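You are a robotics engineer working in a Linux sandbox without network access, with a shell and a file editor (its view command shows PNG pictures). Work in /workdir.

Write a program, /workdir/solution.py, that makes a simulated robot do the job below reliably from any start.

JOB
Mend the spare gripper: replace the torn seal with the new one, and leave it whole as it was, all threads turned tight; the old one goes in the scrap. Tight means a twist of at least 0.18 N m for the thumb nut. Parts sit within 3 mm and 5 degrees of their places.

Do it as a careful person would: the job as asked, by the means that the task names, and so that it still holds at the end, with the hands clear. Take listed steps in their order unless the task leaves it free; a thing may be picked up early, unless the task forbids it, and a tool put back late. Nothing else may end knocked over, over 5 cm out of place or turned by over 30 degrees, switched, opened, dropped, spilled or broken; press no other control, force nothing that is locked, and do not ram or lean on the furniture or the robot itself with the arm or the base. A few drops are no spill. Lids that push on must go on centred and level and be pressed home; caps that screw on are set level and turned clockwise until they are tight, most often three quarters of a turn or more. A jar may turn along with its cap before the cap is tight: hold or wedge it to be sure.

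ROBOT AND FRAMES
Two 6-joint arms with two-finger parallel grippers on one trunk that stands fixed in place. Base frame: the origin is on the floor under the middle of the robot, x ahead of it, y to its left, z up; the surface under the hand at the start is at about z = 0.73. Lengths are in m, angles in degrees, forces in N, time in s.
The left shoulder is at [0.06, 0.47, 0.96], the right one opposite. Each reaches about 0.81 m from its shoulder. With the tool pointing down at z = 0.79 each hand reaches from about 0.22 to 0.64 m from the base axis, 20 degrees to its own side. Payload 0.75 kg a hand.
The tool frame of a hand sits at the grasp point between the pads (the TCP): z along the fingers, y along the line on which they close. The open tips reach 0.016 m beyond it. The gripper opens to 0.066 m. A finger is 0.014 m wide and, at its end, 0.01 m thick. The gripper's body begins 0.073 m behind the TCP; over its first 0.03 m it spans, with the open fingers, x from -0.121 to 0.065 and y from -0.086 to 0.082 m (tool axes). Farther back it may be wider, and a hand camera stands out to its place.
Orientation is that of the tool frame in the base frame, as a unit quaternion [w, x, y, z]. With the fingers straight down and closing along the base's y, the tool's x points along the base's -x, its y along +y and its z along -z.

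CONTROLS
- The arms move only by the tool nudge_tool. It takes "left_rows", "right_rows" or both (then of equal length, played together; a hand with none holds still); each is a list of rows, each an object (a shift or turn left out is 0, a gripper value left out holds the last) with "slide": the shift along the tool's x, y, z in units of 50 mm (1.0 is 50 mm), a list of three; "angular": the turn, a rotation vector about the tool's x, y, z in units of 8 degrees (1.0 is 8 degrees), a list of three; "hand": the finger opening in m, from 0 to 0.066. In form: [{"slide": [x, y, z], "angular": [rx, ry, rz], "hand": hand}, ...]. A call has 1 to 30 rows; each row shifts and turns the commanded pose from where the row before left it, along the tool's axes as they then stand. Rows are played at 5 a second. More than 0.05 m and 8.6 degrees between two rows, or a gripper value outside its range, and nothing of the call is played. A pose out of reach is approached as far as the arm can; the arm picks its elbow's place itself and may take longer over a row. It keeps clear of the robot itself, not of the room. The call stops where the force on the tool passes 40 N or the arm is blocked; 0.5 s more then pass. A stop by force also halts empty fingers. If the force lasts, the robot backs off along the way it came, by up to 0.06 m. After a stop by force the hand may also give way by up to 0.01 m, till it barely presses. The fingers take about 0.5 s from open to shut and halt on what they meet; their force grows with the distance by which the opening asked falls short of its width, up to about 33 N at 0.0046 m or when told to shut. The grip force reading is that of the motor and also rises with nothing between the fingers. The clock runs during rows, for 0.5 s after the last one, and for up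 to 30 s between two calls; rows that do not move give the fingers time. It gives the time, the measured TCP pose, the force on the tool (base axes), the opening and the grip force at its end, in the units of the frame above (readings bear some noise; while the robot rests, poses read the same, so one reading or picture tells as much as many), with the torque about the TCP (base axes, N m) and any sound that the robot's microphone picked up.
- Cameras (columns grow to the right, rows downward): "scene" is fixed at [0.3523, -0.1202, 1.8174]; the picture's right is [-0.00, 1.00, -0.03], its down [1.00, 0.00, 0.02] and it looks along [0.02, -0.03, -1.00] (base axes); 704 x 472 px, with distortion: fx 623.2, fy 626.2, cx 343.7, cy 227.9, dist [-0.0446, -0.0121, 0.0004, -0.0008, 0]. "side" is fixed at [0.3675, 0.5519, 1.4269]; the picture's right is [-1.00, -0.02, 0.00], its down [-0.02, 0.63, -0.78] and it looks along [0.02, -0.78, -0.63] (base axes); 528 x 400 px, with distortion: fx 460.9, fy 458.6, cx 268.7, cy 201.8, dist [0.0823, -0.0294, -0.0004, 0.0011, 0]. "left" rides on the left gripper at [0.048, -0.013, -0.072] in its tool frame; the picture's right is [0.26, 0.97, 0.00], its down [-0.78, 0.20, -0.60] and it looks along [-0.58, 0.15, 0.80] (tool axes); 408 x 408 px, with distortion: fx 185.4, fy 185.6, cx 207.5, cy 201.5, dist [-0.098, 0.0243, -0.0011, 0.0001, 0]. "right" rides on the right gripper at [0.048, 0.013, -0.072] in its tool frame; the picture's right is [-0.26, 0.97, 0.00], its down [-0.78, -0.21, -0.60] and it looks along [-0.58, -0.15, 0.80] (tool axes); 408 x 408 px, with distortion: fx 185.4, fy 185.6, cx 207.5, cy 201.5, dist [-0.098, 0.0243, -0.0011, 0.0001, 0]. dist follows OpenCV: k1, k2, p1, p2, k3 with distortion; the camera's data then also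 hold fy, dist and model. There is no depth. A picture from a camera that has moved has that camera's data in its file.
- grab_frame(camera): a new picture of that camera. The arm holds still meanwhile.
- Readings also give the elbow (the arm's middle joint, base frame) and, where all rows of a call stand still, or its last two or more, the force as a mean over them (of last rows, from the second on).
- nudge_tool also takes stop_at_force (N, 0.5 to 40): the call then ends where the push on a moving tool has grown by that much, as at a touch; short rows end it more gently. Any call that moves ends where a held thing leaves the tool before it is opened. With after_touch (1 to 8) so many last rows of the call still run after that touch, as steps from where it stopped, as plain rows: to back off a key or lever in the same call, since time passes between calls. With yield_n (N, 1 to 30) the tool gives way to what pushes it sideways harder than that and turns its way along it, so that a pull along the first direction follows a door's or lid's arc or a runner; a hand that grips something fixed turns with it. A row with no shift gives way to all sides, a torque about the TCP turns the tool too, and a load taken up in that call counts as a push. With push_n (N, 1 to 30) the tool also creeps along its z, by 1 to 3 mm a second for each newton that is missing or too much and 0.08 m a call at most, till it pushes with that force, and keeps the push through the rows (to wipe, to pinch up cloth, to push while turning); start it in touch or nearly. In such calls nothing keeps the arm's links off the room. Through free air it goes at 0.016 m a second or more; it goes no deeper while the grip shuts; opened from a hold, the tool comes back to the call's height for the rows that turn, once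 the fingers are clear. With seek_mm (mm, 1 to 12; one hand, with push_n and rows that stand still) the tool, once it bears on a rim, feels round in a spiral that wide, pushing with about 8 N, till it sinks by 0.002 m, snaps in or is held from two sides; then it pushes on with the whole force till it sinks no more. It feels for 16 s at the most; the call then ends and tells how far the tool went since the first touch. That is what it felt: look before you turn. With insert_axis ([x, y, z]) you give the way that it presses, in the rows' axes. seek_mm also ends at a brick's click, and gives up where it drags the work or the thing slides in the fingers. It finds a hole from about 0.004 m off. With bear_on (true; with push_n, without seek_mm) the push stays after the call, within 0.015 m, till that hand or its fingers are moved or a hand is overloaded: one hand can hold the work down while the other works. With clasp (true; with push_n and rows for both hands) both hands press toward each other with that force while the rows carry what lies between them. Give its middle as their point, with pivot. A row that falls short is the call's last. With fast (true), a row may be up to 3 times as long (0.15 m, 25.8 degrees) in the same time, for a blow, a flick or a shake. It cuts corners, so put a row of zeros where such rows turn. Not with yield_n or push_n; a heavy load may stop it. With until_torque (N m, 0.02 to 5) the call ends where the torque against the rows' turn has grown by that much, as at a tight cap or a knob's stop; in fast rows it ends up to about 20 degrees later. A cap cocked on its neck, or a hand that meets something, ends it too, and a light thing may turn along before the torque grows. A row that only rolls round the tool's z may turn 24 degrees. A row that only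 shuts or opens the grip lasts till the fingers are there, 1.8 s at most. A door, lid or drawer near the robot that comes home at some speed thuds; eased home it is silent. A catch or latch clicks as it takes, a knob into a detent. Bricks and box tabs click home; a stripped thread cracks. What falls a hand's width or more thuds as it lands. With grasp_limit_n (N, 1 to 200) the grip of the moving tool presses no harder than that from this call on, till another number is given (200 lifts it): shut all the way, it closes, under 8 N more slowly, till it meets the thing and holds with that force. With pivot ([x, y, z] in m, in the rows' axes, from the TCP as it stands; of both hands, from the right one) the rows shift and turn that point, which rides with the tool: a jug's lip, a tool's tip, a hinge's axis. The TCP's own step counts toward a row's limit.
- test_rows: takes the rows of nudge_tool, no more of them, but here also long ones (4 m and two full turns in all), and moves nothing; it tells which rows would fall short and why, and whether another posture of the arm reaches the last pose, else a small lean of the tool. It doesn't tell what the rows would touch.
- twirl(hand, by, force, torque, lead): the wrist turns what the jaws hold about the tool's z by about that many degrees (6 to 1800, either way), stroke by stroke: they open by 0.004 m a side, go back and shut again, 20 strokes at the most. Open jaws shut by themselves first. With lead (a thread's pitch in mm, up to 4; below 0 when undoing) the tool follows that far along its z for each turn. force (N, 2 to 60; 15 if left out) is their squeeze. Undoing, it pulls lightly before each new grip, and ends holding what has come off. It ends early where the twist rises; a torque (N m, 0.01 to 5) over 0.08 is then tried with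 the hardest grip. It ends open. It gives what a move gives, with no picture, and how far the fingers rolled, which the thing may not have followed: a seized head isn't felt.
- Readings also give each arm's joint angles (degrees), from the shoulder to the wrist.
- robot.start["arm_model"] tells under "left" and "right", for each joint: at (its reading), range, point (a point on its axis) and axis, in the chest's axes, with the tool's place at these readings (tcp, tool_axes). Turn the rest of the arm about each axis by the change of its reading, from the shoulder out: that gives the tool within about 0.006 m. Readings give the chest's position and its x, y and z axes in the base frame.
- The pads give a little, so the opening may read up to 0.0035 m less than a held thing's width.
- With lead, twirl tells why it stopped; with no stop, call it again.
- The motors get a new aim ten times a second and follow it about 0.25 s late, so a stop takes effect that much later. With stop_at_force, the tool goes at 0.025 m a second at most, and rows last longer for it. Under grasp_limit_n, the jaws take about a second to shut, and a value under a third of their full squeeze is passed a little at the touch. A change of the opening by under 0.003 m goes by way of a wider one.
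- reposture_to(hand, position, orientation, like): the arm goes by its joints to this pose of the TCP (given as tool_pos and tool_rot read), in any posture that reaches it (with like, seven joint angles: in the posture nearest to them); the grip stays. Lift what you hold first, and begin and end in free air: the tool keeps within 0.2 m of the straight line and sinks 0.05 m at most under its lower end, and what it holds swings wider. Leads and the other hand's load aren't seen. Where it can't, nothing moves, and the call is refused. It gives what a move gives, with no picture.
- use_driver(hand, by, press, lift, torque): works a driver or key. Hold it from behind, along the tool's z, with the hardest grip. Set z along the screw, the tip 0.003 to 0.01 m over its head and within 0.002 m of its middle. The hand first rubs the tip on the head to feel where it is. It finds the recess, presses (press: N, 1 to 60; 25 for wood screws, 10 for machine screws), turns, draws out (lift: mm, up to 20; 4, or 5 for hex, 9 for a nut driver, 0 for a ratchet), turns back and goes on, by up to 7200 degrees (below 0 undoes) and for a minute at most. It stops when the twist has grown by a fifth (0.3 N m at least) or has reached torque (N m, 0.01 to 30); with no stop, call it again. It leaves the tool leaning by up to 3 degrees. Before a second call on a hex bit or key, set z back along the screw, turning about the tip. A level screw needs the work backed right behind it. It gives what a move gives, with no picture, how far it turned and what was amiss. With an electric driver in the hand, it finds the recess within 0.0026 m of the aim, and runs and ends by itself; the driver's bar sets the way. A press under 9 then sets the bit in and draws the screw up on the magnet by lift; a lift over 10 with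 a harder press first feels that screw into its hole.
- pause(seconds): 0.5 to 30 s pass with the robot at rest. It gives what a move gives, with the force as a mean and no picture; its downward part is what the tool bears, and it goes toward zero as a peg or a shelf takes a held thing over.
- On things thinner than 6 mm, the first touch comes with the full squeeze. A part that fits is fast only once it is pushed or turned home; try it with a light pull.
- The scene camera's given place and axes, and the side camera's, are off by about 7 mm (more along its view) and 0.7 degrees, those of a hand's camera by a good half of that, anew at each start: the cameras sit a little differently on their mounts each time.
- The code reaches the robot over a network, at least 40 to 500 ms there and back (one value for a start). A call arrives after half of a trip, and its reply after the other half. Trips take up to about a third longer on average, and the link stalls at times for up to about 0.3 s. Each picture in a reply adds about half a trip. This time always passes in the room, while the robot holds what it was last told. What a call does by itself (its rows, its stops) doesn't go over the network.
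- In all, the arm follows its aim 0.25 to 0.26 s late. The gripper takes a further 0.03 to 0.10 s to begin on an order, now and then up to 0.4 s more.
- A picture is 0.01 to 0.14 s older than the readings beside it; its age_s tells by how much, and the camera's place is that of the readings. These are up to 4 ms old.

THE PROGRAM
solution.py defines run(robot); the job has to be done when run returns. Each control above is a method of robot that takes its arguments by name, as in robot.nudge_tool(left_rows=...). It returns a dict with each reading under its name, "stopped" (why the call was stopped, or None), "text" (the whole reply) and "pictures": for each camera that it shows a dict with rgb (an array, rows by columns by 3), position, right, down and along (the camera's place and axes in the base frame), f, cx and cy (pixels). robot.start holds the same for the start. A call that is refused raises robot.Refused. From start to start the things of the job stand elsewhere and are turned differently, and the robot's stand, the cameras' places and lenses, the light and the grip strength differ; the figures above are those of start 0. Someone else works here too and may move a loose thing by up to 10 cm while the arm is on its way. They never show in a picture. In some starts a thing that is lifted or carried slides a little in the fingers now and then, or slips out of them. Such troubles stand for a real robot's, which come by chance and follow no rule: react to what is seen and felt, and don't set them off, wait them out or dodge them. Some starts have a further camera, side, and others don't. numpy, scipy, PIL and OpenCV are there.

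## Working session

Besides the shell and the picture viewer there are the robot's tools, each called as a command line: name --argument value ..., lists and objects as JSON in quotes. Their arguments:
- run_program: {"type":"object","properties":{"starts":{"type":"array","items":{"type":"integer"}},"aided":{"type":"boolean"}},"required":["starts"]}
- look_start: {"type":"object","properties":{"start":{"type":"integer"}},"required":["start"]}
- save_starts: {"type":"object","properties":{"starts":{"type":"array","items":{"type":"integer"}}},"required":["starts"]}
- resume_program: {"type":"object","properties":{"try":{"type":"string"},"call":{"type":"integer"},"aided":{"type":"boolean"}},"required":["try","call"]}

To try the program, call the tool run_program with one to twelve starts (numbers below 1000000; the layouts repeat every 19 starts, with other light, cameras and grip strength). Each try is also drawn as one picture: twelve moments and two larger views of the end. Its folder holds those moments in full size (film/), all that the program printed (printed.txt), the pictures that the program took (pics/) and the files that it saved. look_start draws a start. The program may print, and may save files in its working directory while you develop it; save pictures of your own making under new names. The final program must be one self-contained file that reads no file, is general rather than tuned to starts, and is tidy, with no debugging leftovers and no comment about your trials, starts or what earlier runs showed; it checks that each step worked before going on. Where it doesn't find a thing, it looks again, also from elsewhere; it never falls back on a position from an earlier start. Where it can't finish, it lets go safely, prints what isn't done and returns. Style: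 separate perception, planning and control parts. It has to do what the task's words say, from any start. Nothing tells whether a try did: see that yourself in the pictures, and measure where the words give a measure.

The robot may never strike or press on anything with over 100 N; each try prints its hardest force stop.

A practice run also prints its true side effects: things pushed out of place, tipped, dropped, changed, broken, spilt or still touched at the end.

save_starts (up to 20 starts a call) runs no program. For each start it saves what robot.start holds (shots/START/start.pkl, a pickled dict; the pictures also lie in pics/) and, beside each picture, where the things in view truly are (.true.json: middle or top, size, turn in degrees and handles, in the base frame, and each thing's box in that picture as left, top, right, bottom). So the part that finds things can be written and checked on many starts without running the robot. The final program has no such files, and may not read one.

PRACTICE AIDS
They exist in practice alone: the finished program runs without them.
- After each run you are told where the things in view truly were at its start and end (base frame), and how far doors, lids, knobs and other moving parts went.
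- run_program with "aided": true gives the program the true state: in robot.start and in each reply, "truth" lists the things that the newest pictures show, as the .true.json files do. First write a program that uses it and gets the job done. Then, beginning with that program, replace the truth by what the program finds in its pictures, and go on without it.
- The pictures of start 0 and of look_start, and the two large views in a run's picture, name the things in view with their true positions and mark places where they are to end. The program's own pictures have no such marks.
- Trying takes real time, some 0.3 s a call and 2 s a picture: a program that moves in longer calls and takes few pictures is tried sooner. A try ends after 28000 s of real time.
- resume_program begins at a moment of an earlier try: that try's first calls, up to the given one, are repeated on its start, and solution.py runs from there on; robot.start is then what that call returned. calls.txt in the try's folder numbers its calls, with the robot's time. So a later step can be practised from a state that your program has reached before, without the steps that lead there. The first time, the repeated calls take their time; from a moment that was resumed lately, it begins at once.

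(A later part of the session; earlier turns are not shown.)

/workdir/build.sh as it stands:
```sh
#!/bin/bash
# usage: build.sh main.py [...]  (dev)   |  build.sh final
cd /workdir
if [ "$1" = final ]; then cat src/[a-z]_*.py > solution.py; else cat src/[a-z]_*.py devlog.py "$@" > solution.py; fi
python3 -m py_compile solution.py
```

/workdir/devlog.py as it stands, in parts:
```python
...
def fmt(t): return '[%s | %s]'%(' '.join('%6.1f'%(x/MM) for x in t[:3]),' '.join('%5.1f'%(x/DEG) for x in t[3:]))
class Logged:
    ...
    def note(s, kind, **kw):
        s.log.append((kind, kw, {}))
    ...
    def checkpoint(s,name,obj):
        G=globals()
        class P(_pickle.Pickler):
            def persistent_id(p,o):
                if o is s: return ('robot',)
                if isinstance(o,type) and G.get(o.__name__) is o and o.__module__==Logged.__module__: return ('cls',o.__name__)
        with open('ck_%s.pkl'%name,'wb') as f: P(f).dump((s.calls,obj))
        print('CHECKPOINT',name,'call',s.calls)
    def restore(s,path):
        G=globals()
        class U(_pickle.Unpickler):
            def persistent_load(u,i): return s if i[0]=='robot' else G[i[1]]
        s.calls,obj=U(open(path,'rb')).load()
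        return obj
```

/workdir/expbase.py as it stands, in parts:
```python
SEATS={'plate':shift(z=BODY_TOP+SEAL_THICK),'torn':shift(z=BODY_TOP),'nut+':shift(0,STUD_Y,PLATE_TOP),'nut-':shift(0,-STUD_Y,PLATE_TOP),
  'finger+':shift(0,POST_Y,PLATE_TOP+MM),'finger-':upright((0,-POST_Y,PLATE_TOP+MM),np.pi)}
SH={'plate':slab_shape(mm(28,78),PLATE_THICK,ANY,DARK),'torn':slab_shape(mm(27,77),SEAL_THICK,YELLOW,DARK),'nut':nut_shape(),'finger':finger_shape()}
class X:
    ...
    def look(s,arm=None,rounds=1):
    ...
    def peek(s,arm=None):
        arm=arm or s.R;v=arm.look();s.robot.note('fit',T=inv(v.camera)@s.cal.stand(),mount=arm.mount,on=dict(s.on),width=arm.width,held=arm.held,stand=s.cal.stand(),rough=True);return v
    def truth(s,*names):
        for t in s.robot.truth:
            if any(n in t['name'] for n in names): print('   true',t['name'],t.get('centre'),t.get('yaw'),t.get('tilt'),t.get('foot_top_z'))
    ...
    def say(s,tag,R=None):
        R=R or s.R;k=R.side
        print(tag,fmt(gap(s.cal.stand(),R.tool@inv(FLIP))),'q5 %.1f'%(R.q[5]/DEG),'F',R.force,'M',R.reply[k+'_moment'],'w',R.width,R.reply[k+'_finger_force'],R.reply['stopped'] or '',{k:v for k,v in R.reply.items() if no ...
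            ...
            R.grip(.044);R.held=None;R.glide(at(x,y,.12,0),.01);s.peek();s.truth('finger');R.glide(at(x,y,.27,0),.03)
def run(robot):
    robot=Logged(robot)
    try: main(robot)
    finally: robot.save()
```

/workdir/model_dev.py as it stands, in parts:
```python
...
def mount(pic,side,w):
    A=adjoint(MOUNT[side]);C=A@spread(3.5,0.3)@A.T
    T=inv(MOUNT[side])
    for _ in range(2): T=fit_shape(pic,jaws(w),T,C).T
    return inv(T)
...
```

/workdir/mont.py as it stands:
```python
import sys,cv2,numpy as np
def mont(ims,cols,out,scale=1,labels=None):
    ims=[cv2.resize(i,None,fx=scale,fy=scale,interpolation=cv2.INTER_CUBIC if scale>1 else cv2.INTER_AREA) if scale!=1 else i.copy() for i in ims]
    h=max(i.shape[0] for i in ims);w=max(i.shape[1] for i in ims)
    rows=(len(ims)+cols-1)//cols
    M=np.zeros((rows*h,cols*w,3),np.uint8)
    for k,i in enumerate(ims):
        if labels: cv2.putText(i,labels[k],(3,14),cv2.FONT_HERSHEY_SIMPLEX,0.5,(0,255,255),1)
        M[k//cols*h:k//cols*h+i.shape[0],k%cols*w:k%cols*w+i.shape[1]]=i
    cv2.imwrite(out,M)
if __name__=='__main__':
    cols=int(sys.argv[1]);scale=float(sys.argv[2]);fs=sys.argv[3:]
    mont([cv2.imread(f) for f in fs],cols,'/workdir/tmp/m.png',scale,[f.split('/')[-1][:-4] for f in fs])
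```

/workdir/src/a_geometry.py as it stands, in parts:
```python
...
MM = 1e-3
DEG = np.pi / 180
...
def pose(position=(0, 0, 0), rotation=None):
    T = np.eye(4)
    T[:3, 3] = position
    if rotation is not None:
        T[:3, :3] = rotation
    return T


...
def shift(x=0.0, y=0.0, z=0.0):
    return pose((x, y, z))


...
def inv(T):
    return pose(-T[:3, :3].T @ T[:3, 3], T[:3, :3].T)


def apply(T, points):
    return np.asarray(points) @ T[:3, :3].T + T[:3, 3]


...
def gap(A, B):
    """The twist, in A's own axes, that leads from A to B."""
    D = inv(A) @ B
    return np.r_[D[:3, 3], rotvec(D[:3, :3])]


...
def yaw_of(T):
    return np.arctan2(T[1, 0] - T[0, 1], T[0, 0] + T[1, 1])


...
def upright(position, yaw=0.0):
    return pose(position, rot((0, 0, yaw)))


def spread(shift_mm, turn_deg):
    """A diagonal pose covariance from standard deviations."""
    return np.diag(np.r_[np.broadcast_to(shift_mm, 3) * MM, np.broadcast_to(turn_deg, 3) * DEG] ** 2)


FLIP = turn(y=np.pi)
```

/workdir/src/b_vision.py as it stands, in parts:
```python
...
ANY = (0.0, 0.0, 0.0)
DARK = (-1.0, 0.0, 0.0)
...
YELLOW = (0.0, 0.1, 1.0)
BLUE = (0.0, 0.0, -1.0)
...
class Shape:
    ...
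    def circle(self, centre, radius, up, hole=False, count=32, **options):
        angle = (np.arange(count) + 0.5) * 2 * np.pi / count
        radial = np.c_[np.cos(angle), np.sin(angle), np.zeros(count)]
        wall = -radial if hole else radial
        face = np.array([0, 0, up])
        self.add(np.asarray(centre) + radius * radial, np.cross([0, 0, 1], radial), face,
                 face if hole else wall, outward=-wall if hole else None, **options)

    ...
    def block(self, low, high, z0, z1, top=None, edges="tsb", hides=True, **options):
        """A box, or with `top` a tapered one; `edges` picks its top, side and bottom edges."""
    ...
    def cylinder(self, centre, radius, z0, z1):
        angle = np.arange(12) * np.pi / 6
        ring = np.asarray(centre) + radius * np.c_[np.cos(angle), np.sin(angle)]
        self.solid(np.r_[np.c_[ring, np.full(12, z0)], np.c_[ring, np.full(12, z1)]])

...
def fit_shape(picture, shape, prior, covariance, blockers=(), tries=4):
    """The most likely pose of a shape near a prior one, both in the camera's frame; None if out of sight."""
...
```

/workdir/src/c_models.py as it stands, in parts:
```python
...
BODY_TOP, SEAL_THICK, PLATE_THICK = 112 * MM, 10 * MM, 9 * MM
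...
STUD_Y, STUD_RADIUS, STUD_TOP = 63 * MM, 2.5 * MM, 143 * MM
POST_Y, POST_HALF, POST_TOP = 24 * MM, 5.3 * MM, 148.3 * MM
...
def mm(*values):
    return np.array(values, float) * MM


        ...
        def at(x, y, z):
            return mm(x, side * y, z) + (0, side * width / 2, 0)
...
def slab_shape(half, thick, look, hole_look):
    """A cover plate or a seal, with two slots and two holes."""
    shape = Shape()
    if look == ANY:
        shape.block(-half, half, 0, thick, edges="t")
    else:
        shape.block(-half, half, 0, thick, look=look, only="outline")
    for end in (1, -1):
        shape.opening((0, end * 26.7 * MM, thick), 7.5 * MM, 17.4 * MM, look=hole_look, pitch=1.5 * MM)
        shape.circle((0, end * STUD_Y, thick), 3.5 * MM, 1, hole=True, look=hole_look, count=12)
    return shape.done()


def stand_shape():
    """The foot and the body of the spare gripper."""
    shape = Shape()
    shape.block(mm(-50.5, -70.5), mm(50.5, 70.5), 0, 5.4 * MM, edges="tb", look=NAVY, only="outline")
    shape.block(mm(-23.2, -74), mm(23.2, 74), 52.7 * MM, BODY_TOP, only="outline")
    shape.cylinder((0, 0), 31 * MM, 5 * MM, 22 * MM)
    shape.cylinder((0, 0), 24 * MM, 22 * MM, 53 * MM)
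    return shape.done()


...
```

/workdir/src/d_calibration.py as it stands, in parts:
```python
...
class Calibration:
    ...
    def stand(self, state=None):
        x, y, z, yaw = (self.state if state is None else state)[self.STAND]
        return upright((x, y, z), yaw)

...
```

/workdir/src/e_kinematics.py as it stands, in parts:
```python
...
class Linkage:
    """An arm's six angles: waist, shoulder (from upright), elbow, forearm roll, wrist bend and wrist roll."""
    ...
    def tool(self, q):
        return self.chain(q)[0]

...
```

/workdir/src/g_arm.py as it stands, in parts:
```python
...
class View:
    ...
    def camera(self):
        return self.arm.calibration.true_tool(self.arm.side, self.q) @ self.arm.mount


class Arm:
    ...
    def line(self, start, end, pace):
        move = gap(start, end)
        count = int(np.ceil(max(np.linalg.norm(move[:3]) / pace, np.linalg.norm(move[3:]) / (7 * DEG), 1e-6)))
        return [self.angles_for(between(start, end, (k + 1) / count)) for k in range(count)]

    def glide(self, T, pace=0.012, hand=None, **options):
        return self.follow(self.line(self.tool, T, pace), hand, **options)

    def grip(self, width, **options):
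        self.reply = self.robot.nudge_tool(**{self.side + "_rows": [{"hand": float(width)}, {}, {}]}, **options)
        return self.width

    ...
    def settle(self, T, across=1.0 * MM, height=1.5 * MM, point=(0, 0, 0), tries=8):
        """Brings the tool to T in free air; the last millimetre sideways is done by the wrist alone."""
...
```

View /workdir/tmp/m.png

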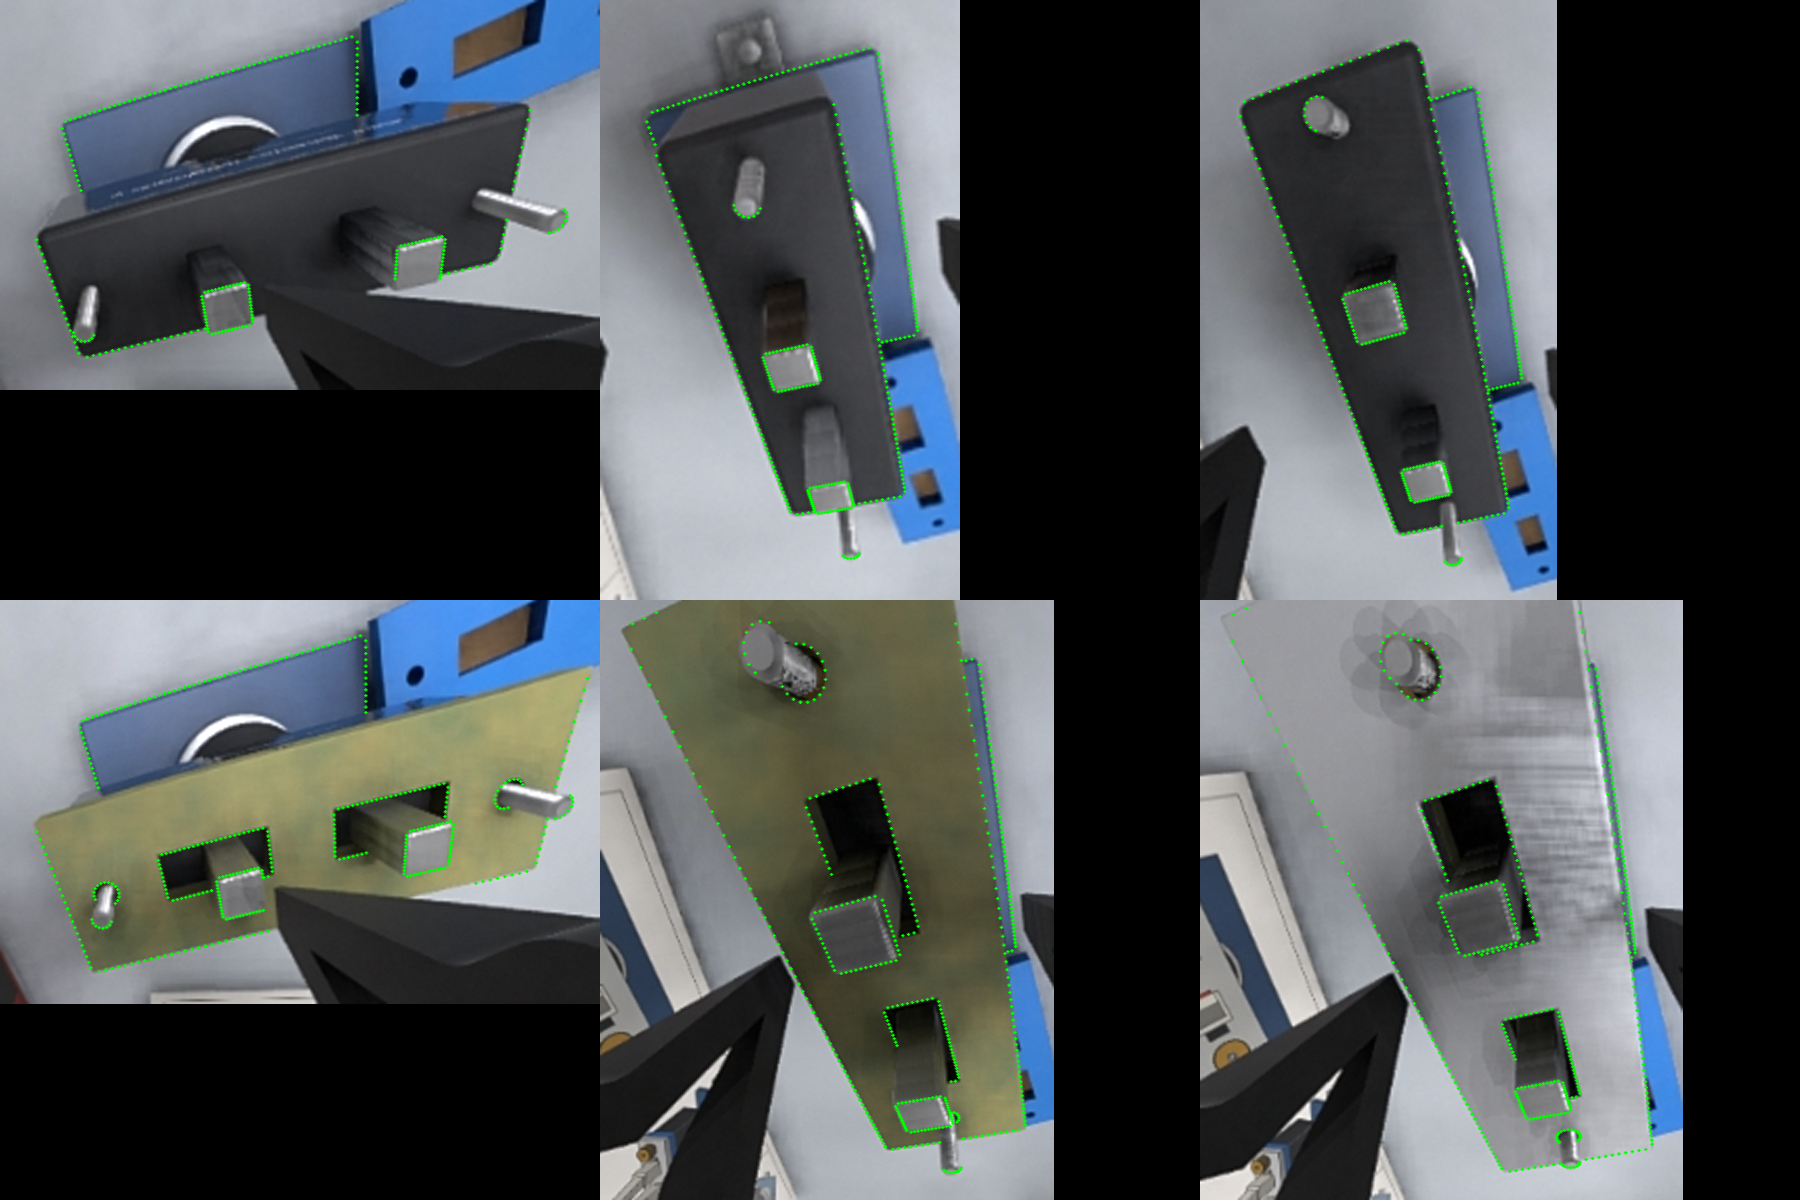

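```bash
cd /workdir && cat > t3.py <<'E'
from dev import *
def things(k):
    out={}
    for f in glob.glob(f'shots/{k}/pics/*.true.json'):
        for t in json.load(open(f))['things']:
            if 'centre' in t: out[(t['name'],tuple(t['centre']))]=t
    return list(out.values())
if __name__=='__main__':
    ims=[]
    for k in range(19):
        im=np.full((330,470,3),255,np.uint8);px=lambda p:(int((p[1]+.68)*360),int(p[0]*360))
        for t in things(k):
            c=t['centre'];s=t['size'];a=t['yaw']*DEG
            if t['name'] in('thumb nut','gripper finger','torn seal','seal block'): continue
            P=apply(upright(c,a),np.array([[1,1,0],[-1,1,0],[-1,-1,0],[1,-1,0]])*np.array(s)/2)
            cv2.polylines(im,[np.array([px(p) for p in P])],True,{'seal':(255,0,0),'scrap tray':(0,0,255),'cover plate':(0,0,0),'leaflet':(0,150,0)}.get(t['name'],(150,150,150)),1)
            if t['name']=='leaflet' or k==0: print(k,t['name'],c,s,t['yaw'],t['tilt'],t['foot_top_z'])
        for y in(.47,-.47): cv2.circle(im,px((.06,y)),int(.585*360),(200,200,0),1)
        cv2.line(im,px((.193,-1)),px((.193,1)),(0,0,0))
        ims.append(im)
    mont(ims,4,'tmp/m.png',1,[str(k) for k in range(19)])
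    st=pickle.load(open('shots/0/start.pkl','rb'));chest=pose(st['chest position']);L=Linkage(st['arm_model']['right'],chest);print(L.upper,L.fore,L.hand,L.shoulder)
E
python3 t3.py
```

```text
0 seal [0.376, 0.017, 0.749] [0.154, 0.054, 0.01] -83.0 0 [0.744, 0.754]
0 cover plate [0.414, -0.13, 0.856] [0.156, 0.056, 0.009] -90.0 0 [0.852, 0.861]
1 leaflet [0.7, -0.045, 0.863] [0.42, 0.193, 0.265] -93.0 0 [0.73, 0.995]
2 leaflet [0.654, -0.135, 0.863] [0.42, 0.193, 0.265] -85.0 0 [0.73, 0.995]
3 leaflet [0.663, 0.74, 0.863] [0.42, 0.193, 0.265] -90.0 0 [0.73, 0.995]
4 leaflet [0.675, -0.042, 0.863] [0.42, 0.193, 0.265] -86.0 0 [0.73, 0.995]
6 leaflet [0.704, -0.164, 0.863] [0.42, 0.193, 0.265] -93.0 0 [0.73, 0.995]
7 leaflet [0.663, -0.054, 0.863] [0.42, 0.193, 0.265] -91.0 0 [0.73, 0.995]
10 leaflet [0.638, -0.074, 0.863] [0.42, 0.193, 0.265] -87.0 0 [0.73, 0.995]
11 leaflet [0.636, -0.017, 0.863] [0.42, 0.193, 0.265] -83.0 0 [0.73, 0.995]
12 leaflet [0.645, -0.199, 0.863] [0.42, 0.193, 0.265] -87.0 0 [0.73, 0.995]
14 leaflet [0.708, -0.166, 0.863] [0.42, 0.193, 0.265] -86.0 0 [0.73, 0.995]
15 leaflet [0.682, -0.028, 0.863] [0.42, 0.193, 0.265] -92.0 0 [0.73, 0.995]
16 leaflet [0.716, -0.101, 0.863] [0.42, 0.193, 0.265] -87.0 0 [0.73, 0.995]
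17 leaflet [0.687, -0.105, 0.863] [0.42, 0.193, 0.265] -81.0 0 [0.73, 0.995]
18 leaflet [0.663, 0.74, 0.863] [0.42, 0.193, 0.265] -90.0 0 [0.73, 0.995]
0.3058598044856498 0.3000035333125262 0.19971627374853557 [ 0.06 -0.47  0.96]
```

View /workdir/tmp/m.png

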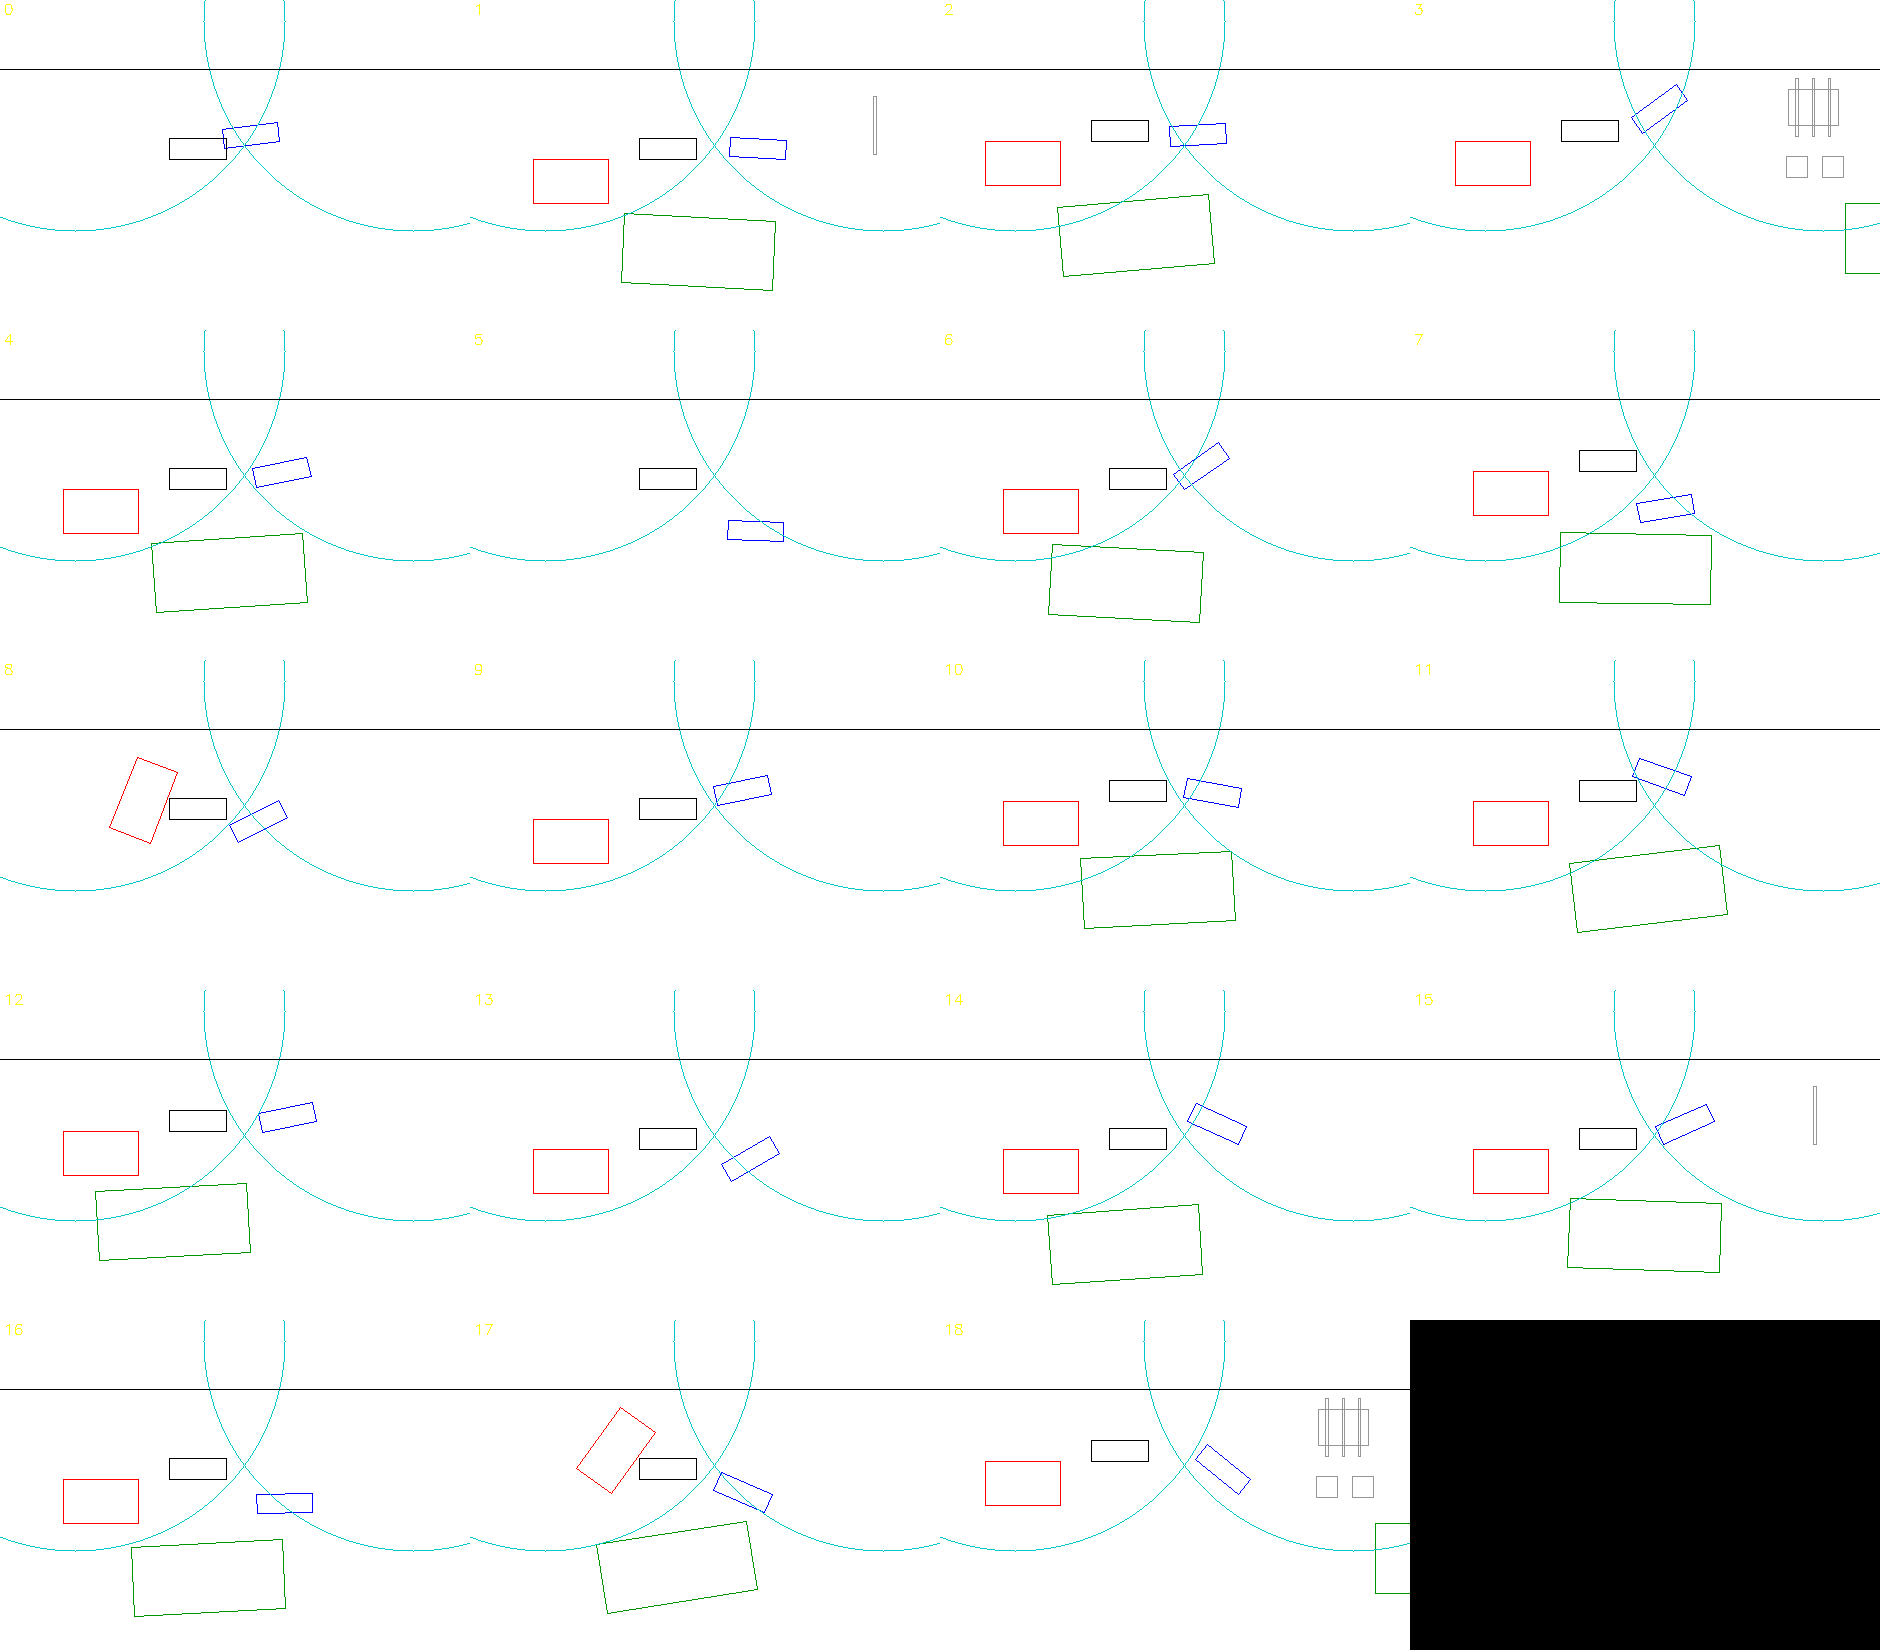

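```bash
cd /workdir && python3 - <<'E'
import re
s=open('src/c_models.py').read()
s=re.sub(r'STUD_Y, STUD_RADIUS, STUD_TOP = .*','STUD_Y, STUD_RADIUS, STUD_TOP = 63 * MM, 2.9 * MM, 142.5 * MM',s)
s=re.sub(r'POST_Y, POST_HALF, POST_TOP = .*','POST_Y, POST_HALF, POST_TOP = 24 * MM, 5.9 * MM, 148.8 * MM',s)
s=s.replace('''(0, end * 26.7 * MM, thick), 7.5 * MM, 17.4 * MM''','''(0, end * 26.95 * MM, thick), 7.7 * MM, 17.1 * MM''')
s=s.replace('''3.5 * MM, 1, hole=True, look=hole_look, count=12''','''4.1 * MM, 1, hole=True, look=hole_look, count=20''')
s=s.replace('''    shape.block(mm(-23.2, -74), mm(23.2, 74), 52.7 * MM, BODY_TOP, only="outline")
''','''    shape.block(mm(-23.5, -74.6), mm(23.5, 74.6), 52.7 * MM, BODY_TOP - 2 * MM, only="outline")
    for end in (1, -1):
        post = np.array([0, end * POST_Y])
        shape.block(post - POST_HALF, post + POST_HALF, BODY_TOP, POST_TOP, edges="t", pitch=1.5 * MM)
        shape.circle((0, end * STUD_Y, STUD_TOP - 1.3 * MM), STUD_RADIUS, 1, only="outline", count=12)
        shape.cylinder((0, end * STUD_Y), STUD_RADIUS, BODY_TOP, STUD_TOP - 1.3 * MM)
''')
open('src/c_models.py','w').write(s)
s=open('expbase.py').read()
s=s.replace("SH={'plate':slab_shape(mm(28,78),PLATE_THICK,ANY,DARK),'torn':slab_shape(mm(27,77),SEAL_THICK,YELLOW,DARK),","SH={'plate':slab_shape(mm(27.8,77.7),PLATE_THICK,ANY,DARK),'torn':slab_shape(mm(27,77),SEAL_THICK,YELLOW,DARK),'seal':slab_shape(mm(27,77),SEAL_THICK,BLUE,YELLOW),")
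s=s.replace("def run(robot):","""    def locate(s,kind,T,cov,R=None):
        R=R or s.R;v=R.look();bl=[(v.jaws,inv(R.mount),1*MM)]
        P=inv(v.camera)@T
        for _ in range(2): F=fit_shape(v.picture,SH[kind],P,cov,bl);P=F.T;cov=cov/2
        N=v.camera@F.T;print('locate',kind,fmt(gap(T,N)),'match %.2f n %.0f'%(F.match,F.count),N[:3,3]*1e3);s.robot.note('part',kind_=kind,T=F.T,mount=R.mount,width=R.width)
        return upright(N[:3,3],yaw_of(N))
    def inhand(s,R=None,v=None,cov=spread((1.5,1.5,1.5),(2,1,1))):
        R=R or s.R;v=v or R.look();bl=[(v.jaws,inv(R.mount),1*MM)];kind,H=R.held
        F=fit_shape(v.picture,SH[kind],inv(R.mount)@H,cov,bl);N=R.mount@F.T
        print('inhand',kind,fmt(gap(H,N)),'match %.2f n %.0f'%(F.match,F.count),'hold',fmt(gap(FLIP,N)),'sd',fmt(np.sqrt(np.diag(F.covariance))));R.held=(kind,N);s.robot.note('part',kind_=kind,T=F.T,mount=R.mount,width=R.width)
    def sayp(s,tag):
        R=s.R;k='right';print(tag,'part',fmt(gap(s.cal.stand(),R.tool@R.held[1])),'F',R.force,'M',R.reply[k+'_moment'],'w',R.width,R.reply['stopped'] or '',R.reply.get('heard',''))
def run(robot):""")
open('expbase.py','w').write(s)
E
cat > exp3.py <<'E'
SEATS['seal']=SEATS['torn']
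def pick(s,kind,T,G,opening,hover=.05):
    R=s.R
    R.glide(upright((*(T@G)[:2,3],.97),yaw_of(T@G@inv(FLIP)))@FLIP,.03,hand=opening)
    R.glide(shift(z=hover)@T@G,.02);T=s.locate(kind,T,spread(3,(1,1,2)))
    R.glide(shift(z=.015)@T@G,.01);T=s.locate(kind,T,spread(1.5,(.5,.5,1)));R.settle(shift(z=.012)@T@G)
    R.glide(T@G,.004);R.settle(T@G);s.say('at '+kind);R.grip(0);s.say('shut')
    R.held=(kind,inv(R.tool)@T)
    R.glide(shift(z=.03)@T@G,.008);s.inhand()
    R.glide(upright((*(T@G)[:2,3],.97),yaw_of(T@G@inv(FLIP)))@FLIP,.03)
def slab_on(s,name,yaw):
    R=s.R;seat=SEATS[name];
    def aim(x,y,z): return s.cal.stand()@upright((x,y,z),yaw*DEG)@inv(R.held[1])
    R.glide(aim(0,0,.22),.03);R.glide(aim(-.06,0,.17),.02);v=s.look();s.inhand(v=v)
    R.glide(aim(.06,0,.17),.02);v=s.look();s.inhand(v=v)
    R.glide(aim(0,0,.17),.02);R.glide(aim(0,0,.154),.004);print(R.settle(aim(0,0,.154),across=.0007));s.sayp('above');s.peek()
    for z in (.146,.138,.128,seat[2,3]-.003):
        R.glide(aim(0,0,z),.002);s.sayp('down %.3f'%z);s.peek();s.truth('seal','plate')
    R.grip(.066);R.held=None;s.on[name]=seat;R.glide(shift(z=.06)@R.tool,.01);s.look();s.truth('seal','plate')
def main(robot):
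    s=robot.restore('/workdir/runs/008_start0/ck_bare.pkl');R,at=s.R,s.at
    pick(s,'seal',upright((.376,.017,.744),7*DEG),upright((0,.010,.017),90*DEG)@FLIP,.066)
    robot.checkpoint('sealheld',s)
    slab_on(s,'seal',0)
    R.glide(at(0,0,.24,0),.03)
    pick(s,'plate',upright((.335,-.52,.73),-91*DEG),upright((0,0,.0175),90*DEG)@FLIP,.066)
    robot.checkpoint('plateheld',s)
    slab_on(s,'plate',0)
    R.glide(at(0,0,.24,0),.03)
    pick(s,'nut',upright((.388,-.32,.73),0),upright((0,0,.020),0)@FLIP,.04)
    def aim(z,yaw): return s.cal.stand()@upright((0,-STUD_Y,z),yaw*DEG)@inv(R.held[1])
    R.glide(aim(.2,90),.03);s.look();R.glide(aim(.16,90),.01);v=s.look();s.inhand(v=v);R.glide(aim(.147,90),.004);v=s.look();s.inhand(v=v)
    print(R.settle(aim(.146,90),across=.0006,point=R.held[1][:3,3]));s.sayp('above')
    robot.checkpoint('nutabove',s)
    for z in (.141,.137,.133):
        R.glide(aim(z,90),.002);s.sayp('down %.3f'%z);s.peek();s.truth('nut')
    robot.checkpoint('nuton',s)
E
./build.sh expbase.py exp3.py
```

```text
(no output)
```

resume_program --try "runs/008_start0" --call 276 --aided true

```text
start 0: the program ran to its end; ended at 619 s after 126 calls; force stops 4, the hardest at 52 N; side effects: gr finger1 on the floor; gr worn was dropped, not set down; picture: runs/009_start0/film.png
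truly, at the start (base frame, m): seal middle [0.376, 0.017, 0.749], turned -83.0 degrees; cover plate middle [0.414, -0.13, 0.856], turned -90.0 degrees; thumb nut middle [0.414, -0.067, 0.869], turned -90.0 degrees; gripper finger middle [0.414, -0.107, 0.901], turned -90.0 degrees; thumb nut middle [0.414, -0.193, 0.869], turned -90.0 degrees; gripper finger middle [0.414, -0.153, 0.901], turned 90.0 degrees; torn seal middle [0.414, -0.13, 0.847], turned -90.0 degrees; scrap top [0.504, -0.4, 0.733], turned -90.0 degrees; seal block middle [0.376, 0.017, 0.737], turned -83.0 degrees
truly, at the end (base frame, m): seal middle [0.375, 0.017, 0.749], turned -83.0 degrees; cover plate middle [0.367, -0.363, 0.748], turned -115.0 degrees; thumb nut middle [0.388, -0.373, 0.74], turned 142.0 degrees; gripper finger middle [0.315, -0.327, 0.769], turned 180.0 degrees; thumb nut middle [0.391, -0.313, 0.739], turned -95.0 degrees; gripper finger middle [0.189, -0.269, 0.013], turned -70.0 degrees; torn seal middle [0.531, -0.202, 0.748], turned -102.0 degrees; scrap top [0.501, -0.388, 0.733], turned -91.0 degrees; seal block middle [0.376, 0.017, 0.737], turned -82.0 degrees; scrap tray middle [0.501, -0.388, 0.745], turned -91.0 degrees; garnish board middle [0.349, 0.445, 0.803], turned 0.0 degrees; garnish board middle [0.349, 0.49, 0.803], turned 0.0 degrees; leaflet middle [0.682, -0.025, 0.863], turned -102.0 degrees; garnish board middle [0.349, 0.535, 0.803], turned 0.0 degrees; board block middle [0.349, 0.49, 0.743], turned -90.0 degrees; beaker middle [0.514, 0.445, 0.771], turned 90.0 degrees
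seal [0.375, 0.017, 0.749] -83.0 0 [0.744, 0.754]
   true cover plate [0.365, -0.38, 0.748] -118.0 12 [0.73, 0.766]
   true torn seal [0.531, -0.202, 0.748] -102.0 150 [0.73, 0.766]
   true seal block [0.376, 0.017, 0.737] -82.0 0 [0.73, 0.744]
locate nut [  -0.0    2.8   -0.0 |  -0.0   0.0   0.0] match 0.09 n 44 [ 387.97 -317.21  729.95]
locate nut [   0.8   -0.5    0.5 |   0.0   0.0   0.0] match 0.02 n 44 [ 388.73 -317.7   730.5 ]
at nut [ -21.5 -184.6   40.4 |   0.6  -1.4  -1.2] q5 30.5 F [-0.5 -0.6  6.7] M [-0.22, -0.02, 0.03] w 0.04 0.3 stopped in row 3 (right hand): the force on the tool passed its limit at 52 N (the readings are from after the stop); the commanded pose is now the measured one {'time': 591.7, 'stops so far': '4, the hardest at 52 N'}
shut [ -21.5 -186.0   40.9 |   0.6  -1.2  -1.7] q5 30.6 F [-1.3 -1.4  0.7] M [0.04, -0.14, 0.06] w 0.0 25.9  {'time': 593.1, 'stops so far': '4, the hardest at 52 N'}
inhand nut [   0.2   -0.1    0.1 |   0.0   0.0  -0.0] match 0.00 n 25 hold [  -5.5   -2.1  -40.0 |  -0.6   1.2   1.4] sd [   1.1    1.5    1.4 |   2.0   1.0   1.0]
look 385 [   0.5    0.6    1.3 |  -0.0  -0.3   0.0] match 0.63 n 222
look 387 [  -1.7   -0.5   -1.0 |  -0.1   0.3  -0.1] match 0.68 n 205
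inhand nut [   0.0   -0.0   -0.0 |  -0.0   0.0  -0.0] match 0.00 n 25 hold [  -5.5   -2.1  -40.0 |  -0.6   1.2   1.4] sd [   1.5    1.5    1.5 |   2.0   1.0   1.0]
look 389 [  -0.5   -0.3   -0.2 |  -0.1   0.1  -0.0] match 0.67 n 205
inhand nut [   0.0   -0.0   -0.0 |  -0.0   0.0  -0.0] match 0.00 n 25 hold [  -5.5   -2.1  -40.0 |  -0.6   1.2   1.4] sd [   1.5    1.5    1.5 |   2.0   1.0   1.0]
True
above part [  -0.4  -63.3  145.6 |  -0.1   0.4  90.2] F [3.2 2.  1.1] M [-0.09, 0.05, 0.02] w 0.0  
CHECKPOINT nutabove call 396
down 0.141 part [   0.2  -62.6  141.2 |  -0.1  -0.1  89.8] F [2.2 2.1 0.1] M [-0.11, 0.04, 0.02] w 0.0  
   true thumb nut [0.388, -0.373, 0.74] 142.0 13 [0.728, 0.751]
   true thumb nut [0.391, -0.313, 0.739] -95.0 7 [0.729, 0.748]
down 0.137 part [  -0.9  -63.1  134.1 |   0.1   0.5  90.0] F [ 0.9  0.8 -0.5] M [0.01, -0.15, 0.01] w 0.0  
   true thumb nut [0.388, -0.373, 0.74] 142.0 13 [0.728, 0.751]
   true thumb nut [0.391, -0.313, 0.739] -95.0 7 [0.729, 0.748]
down 0.133 part [  -0.9  -63.0  132.1 |   0.1   0.1  90.1] F [-0.4  0.8 -1. ] M [-0.03, -0.06, -0.03] w 0.0  
   true thumb nut [0.388, -0.373, 0.74] 142.0 13 [0.728, 0.751]
   true thumb nut [0.391, -0.313, 0.739] -95.0 7 [0.729, 0.748]
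CHECKPOINT nuton call 402
```

```bash
cd /workdir; cat runs/009*/printed.txt | grep -v "torn\|block" | cut -c1-210
```

```text
locate seal [  -1.1   -0.2    0.9 |  -0.0   1.4   0.8] match 0.80 n 258 [374.92  16.62 744.89]
locate seal [   0.1    0.2    0.0 |   0.1   0.9   0.1] match 0.79 n 230 [375.    16.86 744.93]
at seal [ -39.6  156.8   31.0 |   0.0   0.1  97.3] q5 -35.4 F [ 1.3  1.  -1.1] M [-0.13, -0.01, 0.01] w 0.0662 0.0  {'time': 469.0, 'stops so far': '1, the hardest at 40 N'}
shut [ -39.7  156.6   31.3 |   0.0   0.1  97.3] q5 -35.4 F [-3.4 -5.  -0.4] M [0.12, -0.02, 0.05] w 0.0535 32.9  {'time': 470.4, 'stops so far': '1, the hardest at 40 N'}
inhand seal [   3.4    2.1   -0.6 |  -0.7   0.2  -0.8] match 0.21 n 132 hold [  -7.4   -3.6  -16.9 |  -0.5   0.6 -90.5] sd [   0.2    0.3    1.4 |   1.9   1.0   0.3]
CHECKPOINT sealheld call 299
look 302 [  -0.0   -0.2   -0.1 |   0.1   0.1  -0.0] match 0.93 n 89
inhand seal [  -1.2    0.0   -0.0 |   1.2  -0.2  -0.9] match 0.05 n 131 hold [  -7.4   -2.4  -16.9 |   0.3  -0.5 -91.4] sd [   0.6    1.5    1.2 |   1.9   0.9   0.9]
look 304 [   0.1    0.2   -0.4 |  -0.4  -0.0   0.0] match 0.99 n 71
inhand seal [  -0.3    0.0   -0.2 |   0.3   0.0  -0.2] match 0.02 n 131 hold [  -7.4   -2.1  -17.1 |   0.6  -0.7 -91.6] sd [   1.0    1.5    1.4 |   1.9   1.0   0.9]
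False
above part [   0.2   -0.3  153.0 |   0.2  -0.1   0.3] F [-1.8 -1.6 -0.9] M [0.12, -0.07, 0.03] w 0.0001  
down 0.146 part [  -0.2   -0.6  143.0 |  -0.1   0.2  -0.1] F [ 2.6  2.3 -1. ] M [-0.1, 0.09, 0.03] w 0.0001  
   true seal [0.375, 0.017, 0.749] -83.0 0 [0.744, 0.754]
   true cover plate [0.336, -0.519, 0.734] 179.0 0 [0.73, 0.739]
down 0.138 part [   0.8    0.1  137.6 |  -0.0  -0.0  -0.2] F [ 1.7  1.1 -0.6] M [0.08, -0.14, 0.0] w 0.0001  
   true seal [0.375, 0.017, 0.749] -83.0 0 [0.744, 0.754]
   true cover plate [0.336, -0.519, 0.734] 179.0 0 [0.73, 0.739]
down 0.128 part [   0.2   -0.3  127.7 |   0.1  -0.1  -0.1] F [-1.5 -0.8 -1.1] M [0.06, -0.1, 0.0] w 0.0001  
   true seal [0.375, 0.017, 0.749] -83.0 0 [0.744, 0.754]
   true cover plate [0.336, -0.519, 0.734] 179.0 0 [0.73, 0.739]
down 0.109 part [  -0.3   -0.4  110.8 |   0.2  -0.1  -0.1] F [-0.8 -1.1  0.8] M [0.0, 0.0, 0.0] w 0.0001  
   true seal [0.375, 0.017, 0.749] -83.0 0 [0.744, 0.754]
   true cover plate [0.336, -0.519, 0.734] 179.0 0 [0.73, 0.739]
look 326 [   0.1   -0.1    0.2 |  -0.1  -0.1  -0.0] match 0.32 n 426
   true seal [0.375, 0.017, 0.749] -83.0 0 [0.744, 0.754]
   true cover plate [0.336, -0.519, 0.734] 179.0 0 [0.73, 0.739]
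locate plate [  -1.8    4.4   -1.1 |  -0.1   0.2   0.8] match 1.00 n 340 [ 339.4  -518.32  728.87]
locate plate [   0.0    0.0    0.1 |  -0.0   0.1   0.0] match 1.00 n 323 [ 339.43 -518.35  728.94]
at plate [ -76.6 -387.3   17.4 |  -0.0   0.0  -0.4] q5 -5.0 F [-1.4  1.4  0.8] M [-0.02, -0.04, 0.03] w 0.0661 0.0  {'time': 534.7, 'stops so far': '1, the hardest at 40 N'}
shut [ -76.4 -387.3   17.4 |  -0.0  -0.1  -0.4] q5 -5.0 F [-0.6 -0.1  3.5] M [0.23, 0.2, -0.05] w 0.0557 32.7  {'time': 536.1, 'stops so far': '1, the hardest at 40 N'}
inhand plate [  -0.5    0.1   -0.3 |  -0.0   0.1  -0.0] match 0.92 n 302 hold [  -0.4    0.0  -18.7 |  -0.0   0.1 -90.1] sd [   0.1    0.1    0.1 |   0.1   0.3   0.1]
CHECKPOINT plateheld call 343
look 346 [  -0.4    0.3    0.2 |  -0.0  -0.0  -0.0] match 0.28 n 58
inhand plate [  -5.0   -0.1   -1.0 |   0.3  -0.2   0.9] match 0.31 n 137 hold [  -0.5    5.0  -19.7 |   0.1  -0.3 -89.2] sd [   0.3    1.5    0.9 |   1.6   1.0   0.4]
look 348 [  -1.0    1.3    0.4 |   0.1  -0.1  -0.1] match 0.22 n 254
inhand plate [  -0.7    0.5   -0.5 |   0.9   0.1   2.3] match 0.24 n 140 hold [  -0.0    5.7  -20.2 |   0.9  -0.8 -86.9] sd [   0.2    0.4    0.7 |   1.1   1.0   0.3]
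True
above part [   0.0    0.4  153.9 |   0.1   0.1  -0.5] F [ 0.3  0.7 -0.2] M [-0.05, 0.16, -0.06] w 0.0  
down 0.146 part [   1.5   -0.1  145.7 |   0.0  -0.1  -0.2] F [ 1.   1.  -0.6] M [0.02, -0.1, 0.0] w 0.0  
   true seal [0.375, 0.017, 0.749] -83.0 0 [0.744, 0.754]
   true cover plate [0.365, -0.38, 0.748] -118.0 12 [0.73, 0.766]
down 0.138 part [   1.0   -0.3  139.1 |   0.2  -0.3  -0.1] F [ 3.1  2.3 -0.6] M [-0.04, 0.0, -0.01] w 0.0  
   true seal [0.375, 0.017, 0.749] -83.0 0 [0.744, 0.754]
   true cover plate [0.365, -0.38, 0.748] -118.0 12 [0.73, 0.766]
down 0.128 part [   0.8   -0.5  128.3 |   0.1  -0.3  -0.2] F [-1.3 -0.9 -1.4] M [0.03, -0.1, 0.02] w 0.0  
   true seal [0.375, 0.017, 0.749] -83.0 0 [0.744, 0.754]
   true cover plate [0.365, -0.38, 0.748] -118.0 12 [0.73, 0.766]
down 0.119 part [   0.0    0.0  120.0 |   0.2  -0.2  -0.2] F [ 0.4 -0.6  0.4] M [0.05, -0.01, 0.01] w 0.0  
   true seal [0.375, 0.017, 0.749] -83.0 0 [0.744, 0.754]
   true cover plate [0.365, -0.38, 0.748] -118.0 12 [0.73, 0.766]
look 368 [  -0.1    0.1    0.5 |  -0.1  -0.1  -0.1] match 0.32 n 451
   true seal [0.375, 0.017, 0.749] -83.0 0 [0.744, 0.754]
   true cover plate [0.365, -0.38, 0.748] -118.0 12 [0.73, 0.766]
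locate nut [  -0.0    2.8   -0.0 |  -0.0   0.0   0.0] match 0.09 n 44 [ 387.97 -317.21  729.95]
locate nut [   0.8   -0.5    0.5 |   0.0   0.0   0.0] match 0.02 n 44 [ 388.73 -317.7   730.5 ]
at nut [ -21.5 -184.6   40.4 |   0.6  -1.4  -1.2] q5 30.5 F [-0.5 -0.6  6.7] M [-0.22, -0.02, 0.03] w 0.04 0.3 stopped in row 3 (right hand): the force on the tool passed its limit at 52 N (the readings are fro
shut [ -21.5 -186.0   40.9 |   0.6  -1.2  -1.7] q5 30.6 F [-1.3 -1.4  0.7] M [0.04, -0.14, 0.06] w 0.0 25.9  {'time': 593.1, 'stops so far': '4, the hardest at 52 N'}
inhand nut [   0.2   -0.1    0.1 |   0.0   0.0  -0.0] match 0.00 n 25 hold [  -5.5   -2.1  -40.0 |  -0.6   1.2   1.4] sd [   1.1    1.5    1.4 |   2.0   1.0   1.0]
look 385 [   0.5    0.6    1.3 |  -0.0  -0.3   0.0] match 0.63 n 222
look 387 [  -1.7   -0.5   -1.0 |  -0.1   0.3  -0.1] match 0.68 n 205
inhand nut [   0.0   -0.0   -0.0 |  -0.0   0.0  -0.0] match 0.00 n 25 hold [  -5.5   -2.1  -40.0 |  -0.6   1.2   1.4] sd [   1.5    1.5    1.5 |   2.0   1.0   1.0]
look 389 [  -0.5   -0.3   -0.2 |  -0.1   0.1  -0.0] match 0.67 n 205
inhand nut [   0.0   -0.0   -0.0 |  -0.0   0.0  -0.0] match 0.00 n 25 hold [  -5.5   -2.1  -40.0 |  -0.6   1.2   1.4] sd [   1.5    1.5    1.5 |   2.0   1.0   1.0]
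True
above part [  -0.4  -63.3  145.6 |  -0.1   0.4  90.2] F [3.2 2.  1.1] M [-0.09, 0.05, 0.02] w 0.0  
CHECKPOINT nutabove call 396
down 0.141 part [   0.2  -62.6  141.2 |  -0.1  -0.1  89.8] F [2.2 2.1 0.1] M [-0.11, 0.04, 0.02] w 0.0  
   true thumb nut [0.388, -0.373, 0.74] 142.0 13 [0.728, 0.751]
   true thumb nut [0.391, -0.313, 0.739] -95.0 7 [0.729, 0.748]
down 0.137 part [  -0.9  -63.1  134.1 |   0.1   0.5  90.0] F [ 0.9  0.8 -0.5] M [0.01, -0.15, 0.01] w 0.0  
   true thumb nut [0.388, -0.373, 0.74] 142.0 13 [0.728, 0.751]
   true thumb nut [0.391, -0.313, 0.739] -95.0 7 [0.729, 0.748]
down 0.133 part [  -0.9  -63.0  132.1 |   0.1   0.1  90.1] F [-0.4  0.8 -1. ] M [-0.03, -0.06, -0.03] w 0.0  
   true thumb nut [0.388, -0.373, 0.74] 142.0 13 [0.728, 0.751]
   true thumb nut [0.391, -0.313, 0.739] -95.0 7 [0.729, 0.748]
CHECKPOINT nuton call 402
```

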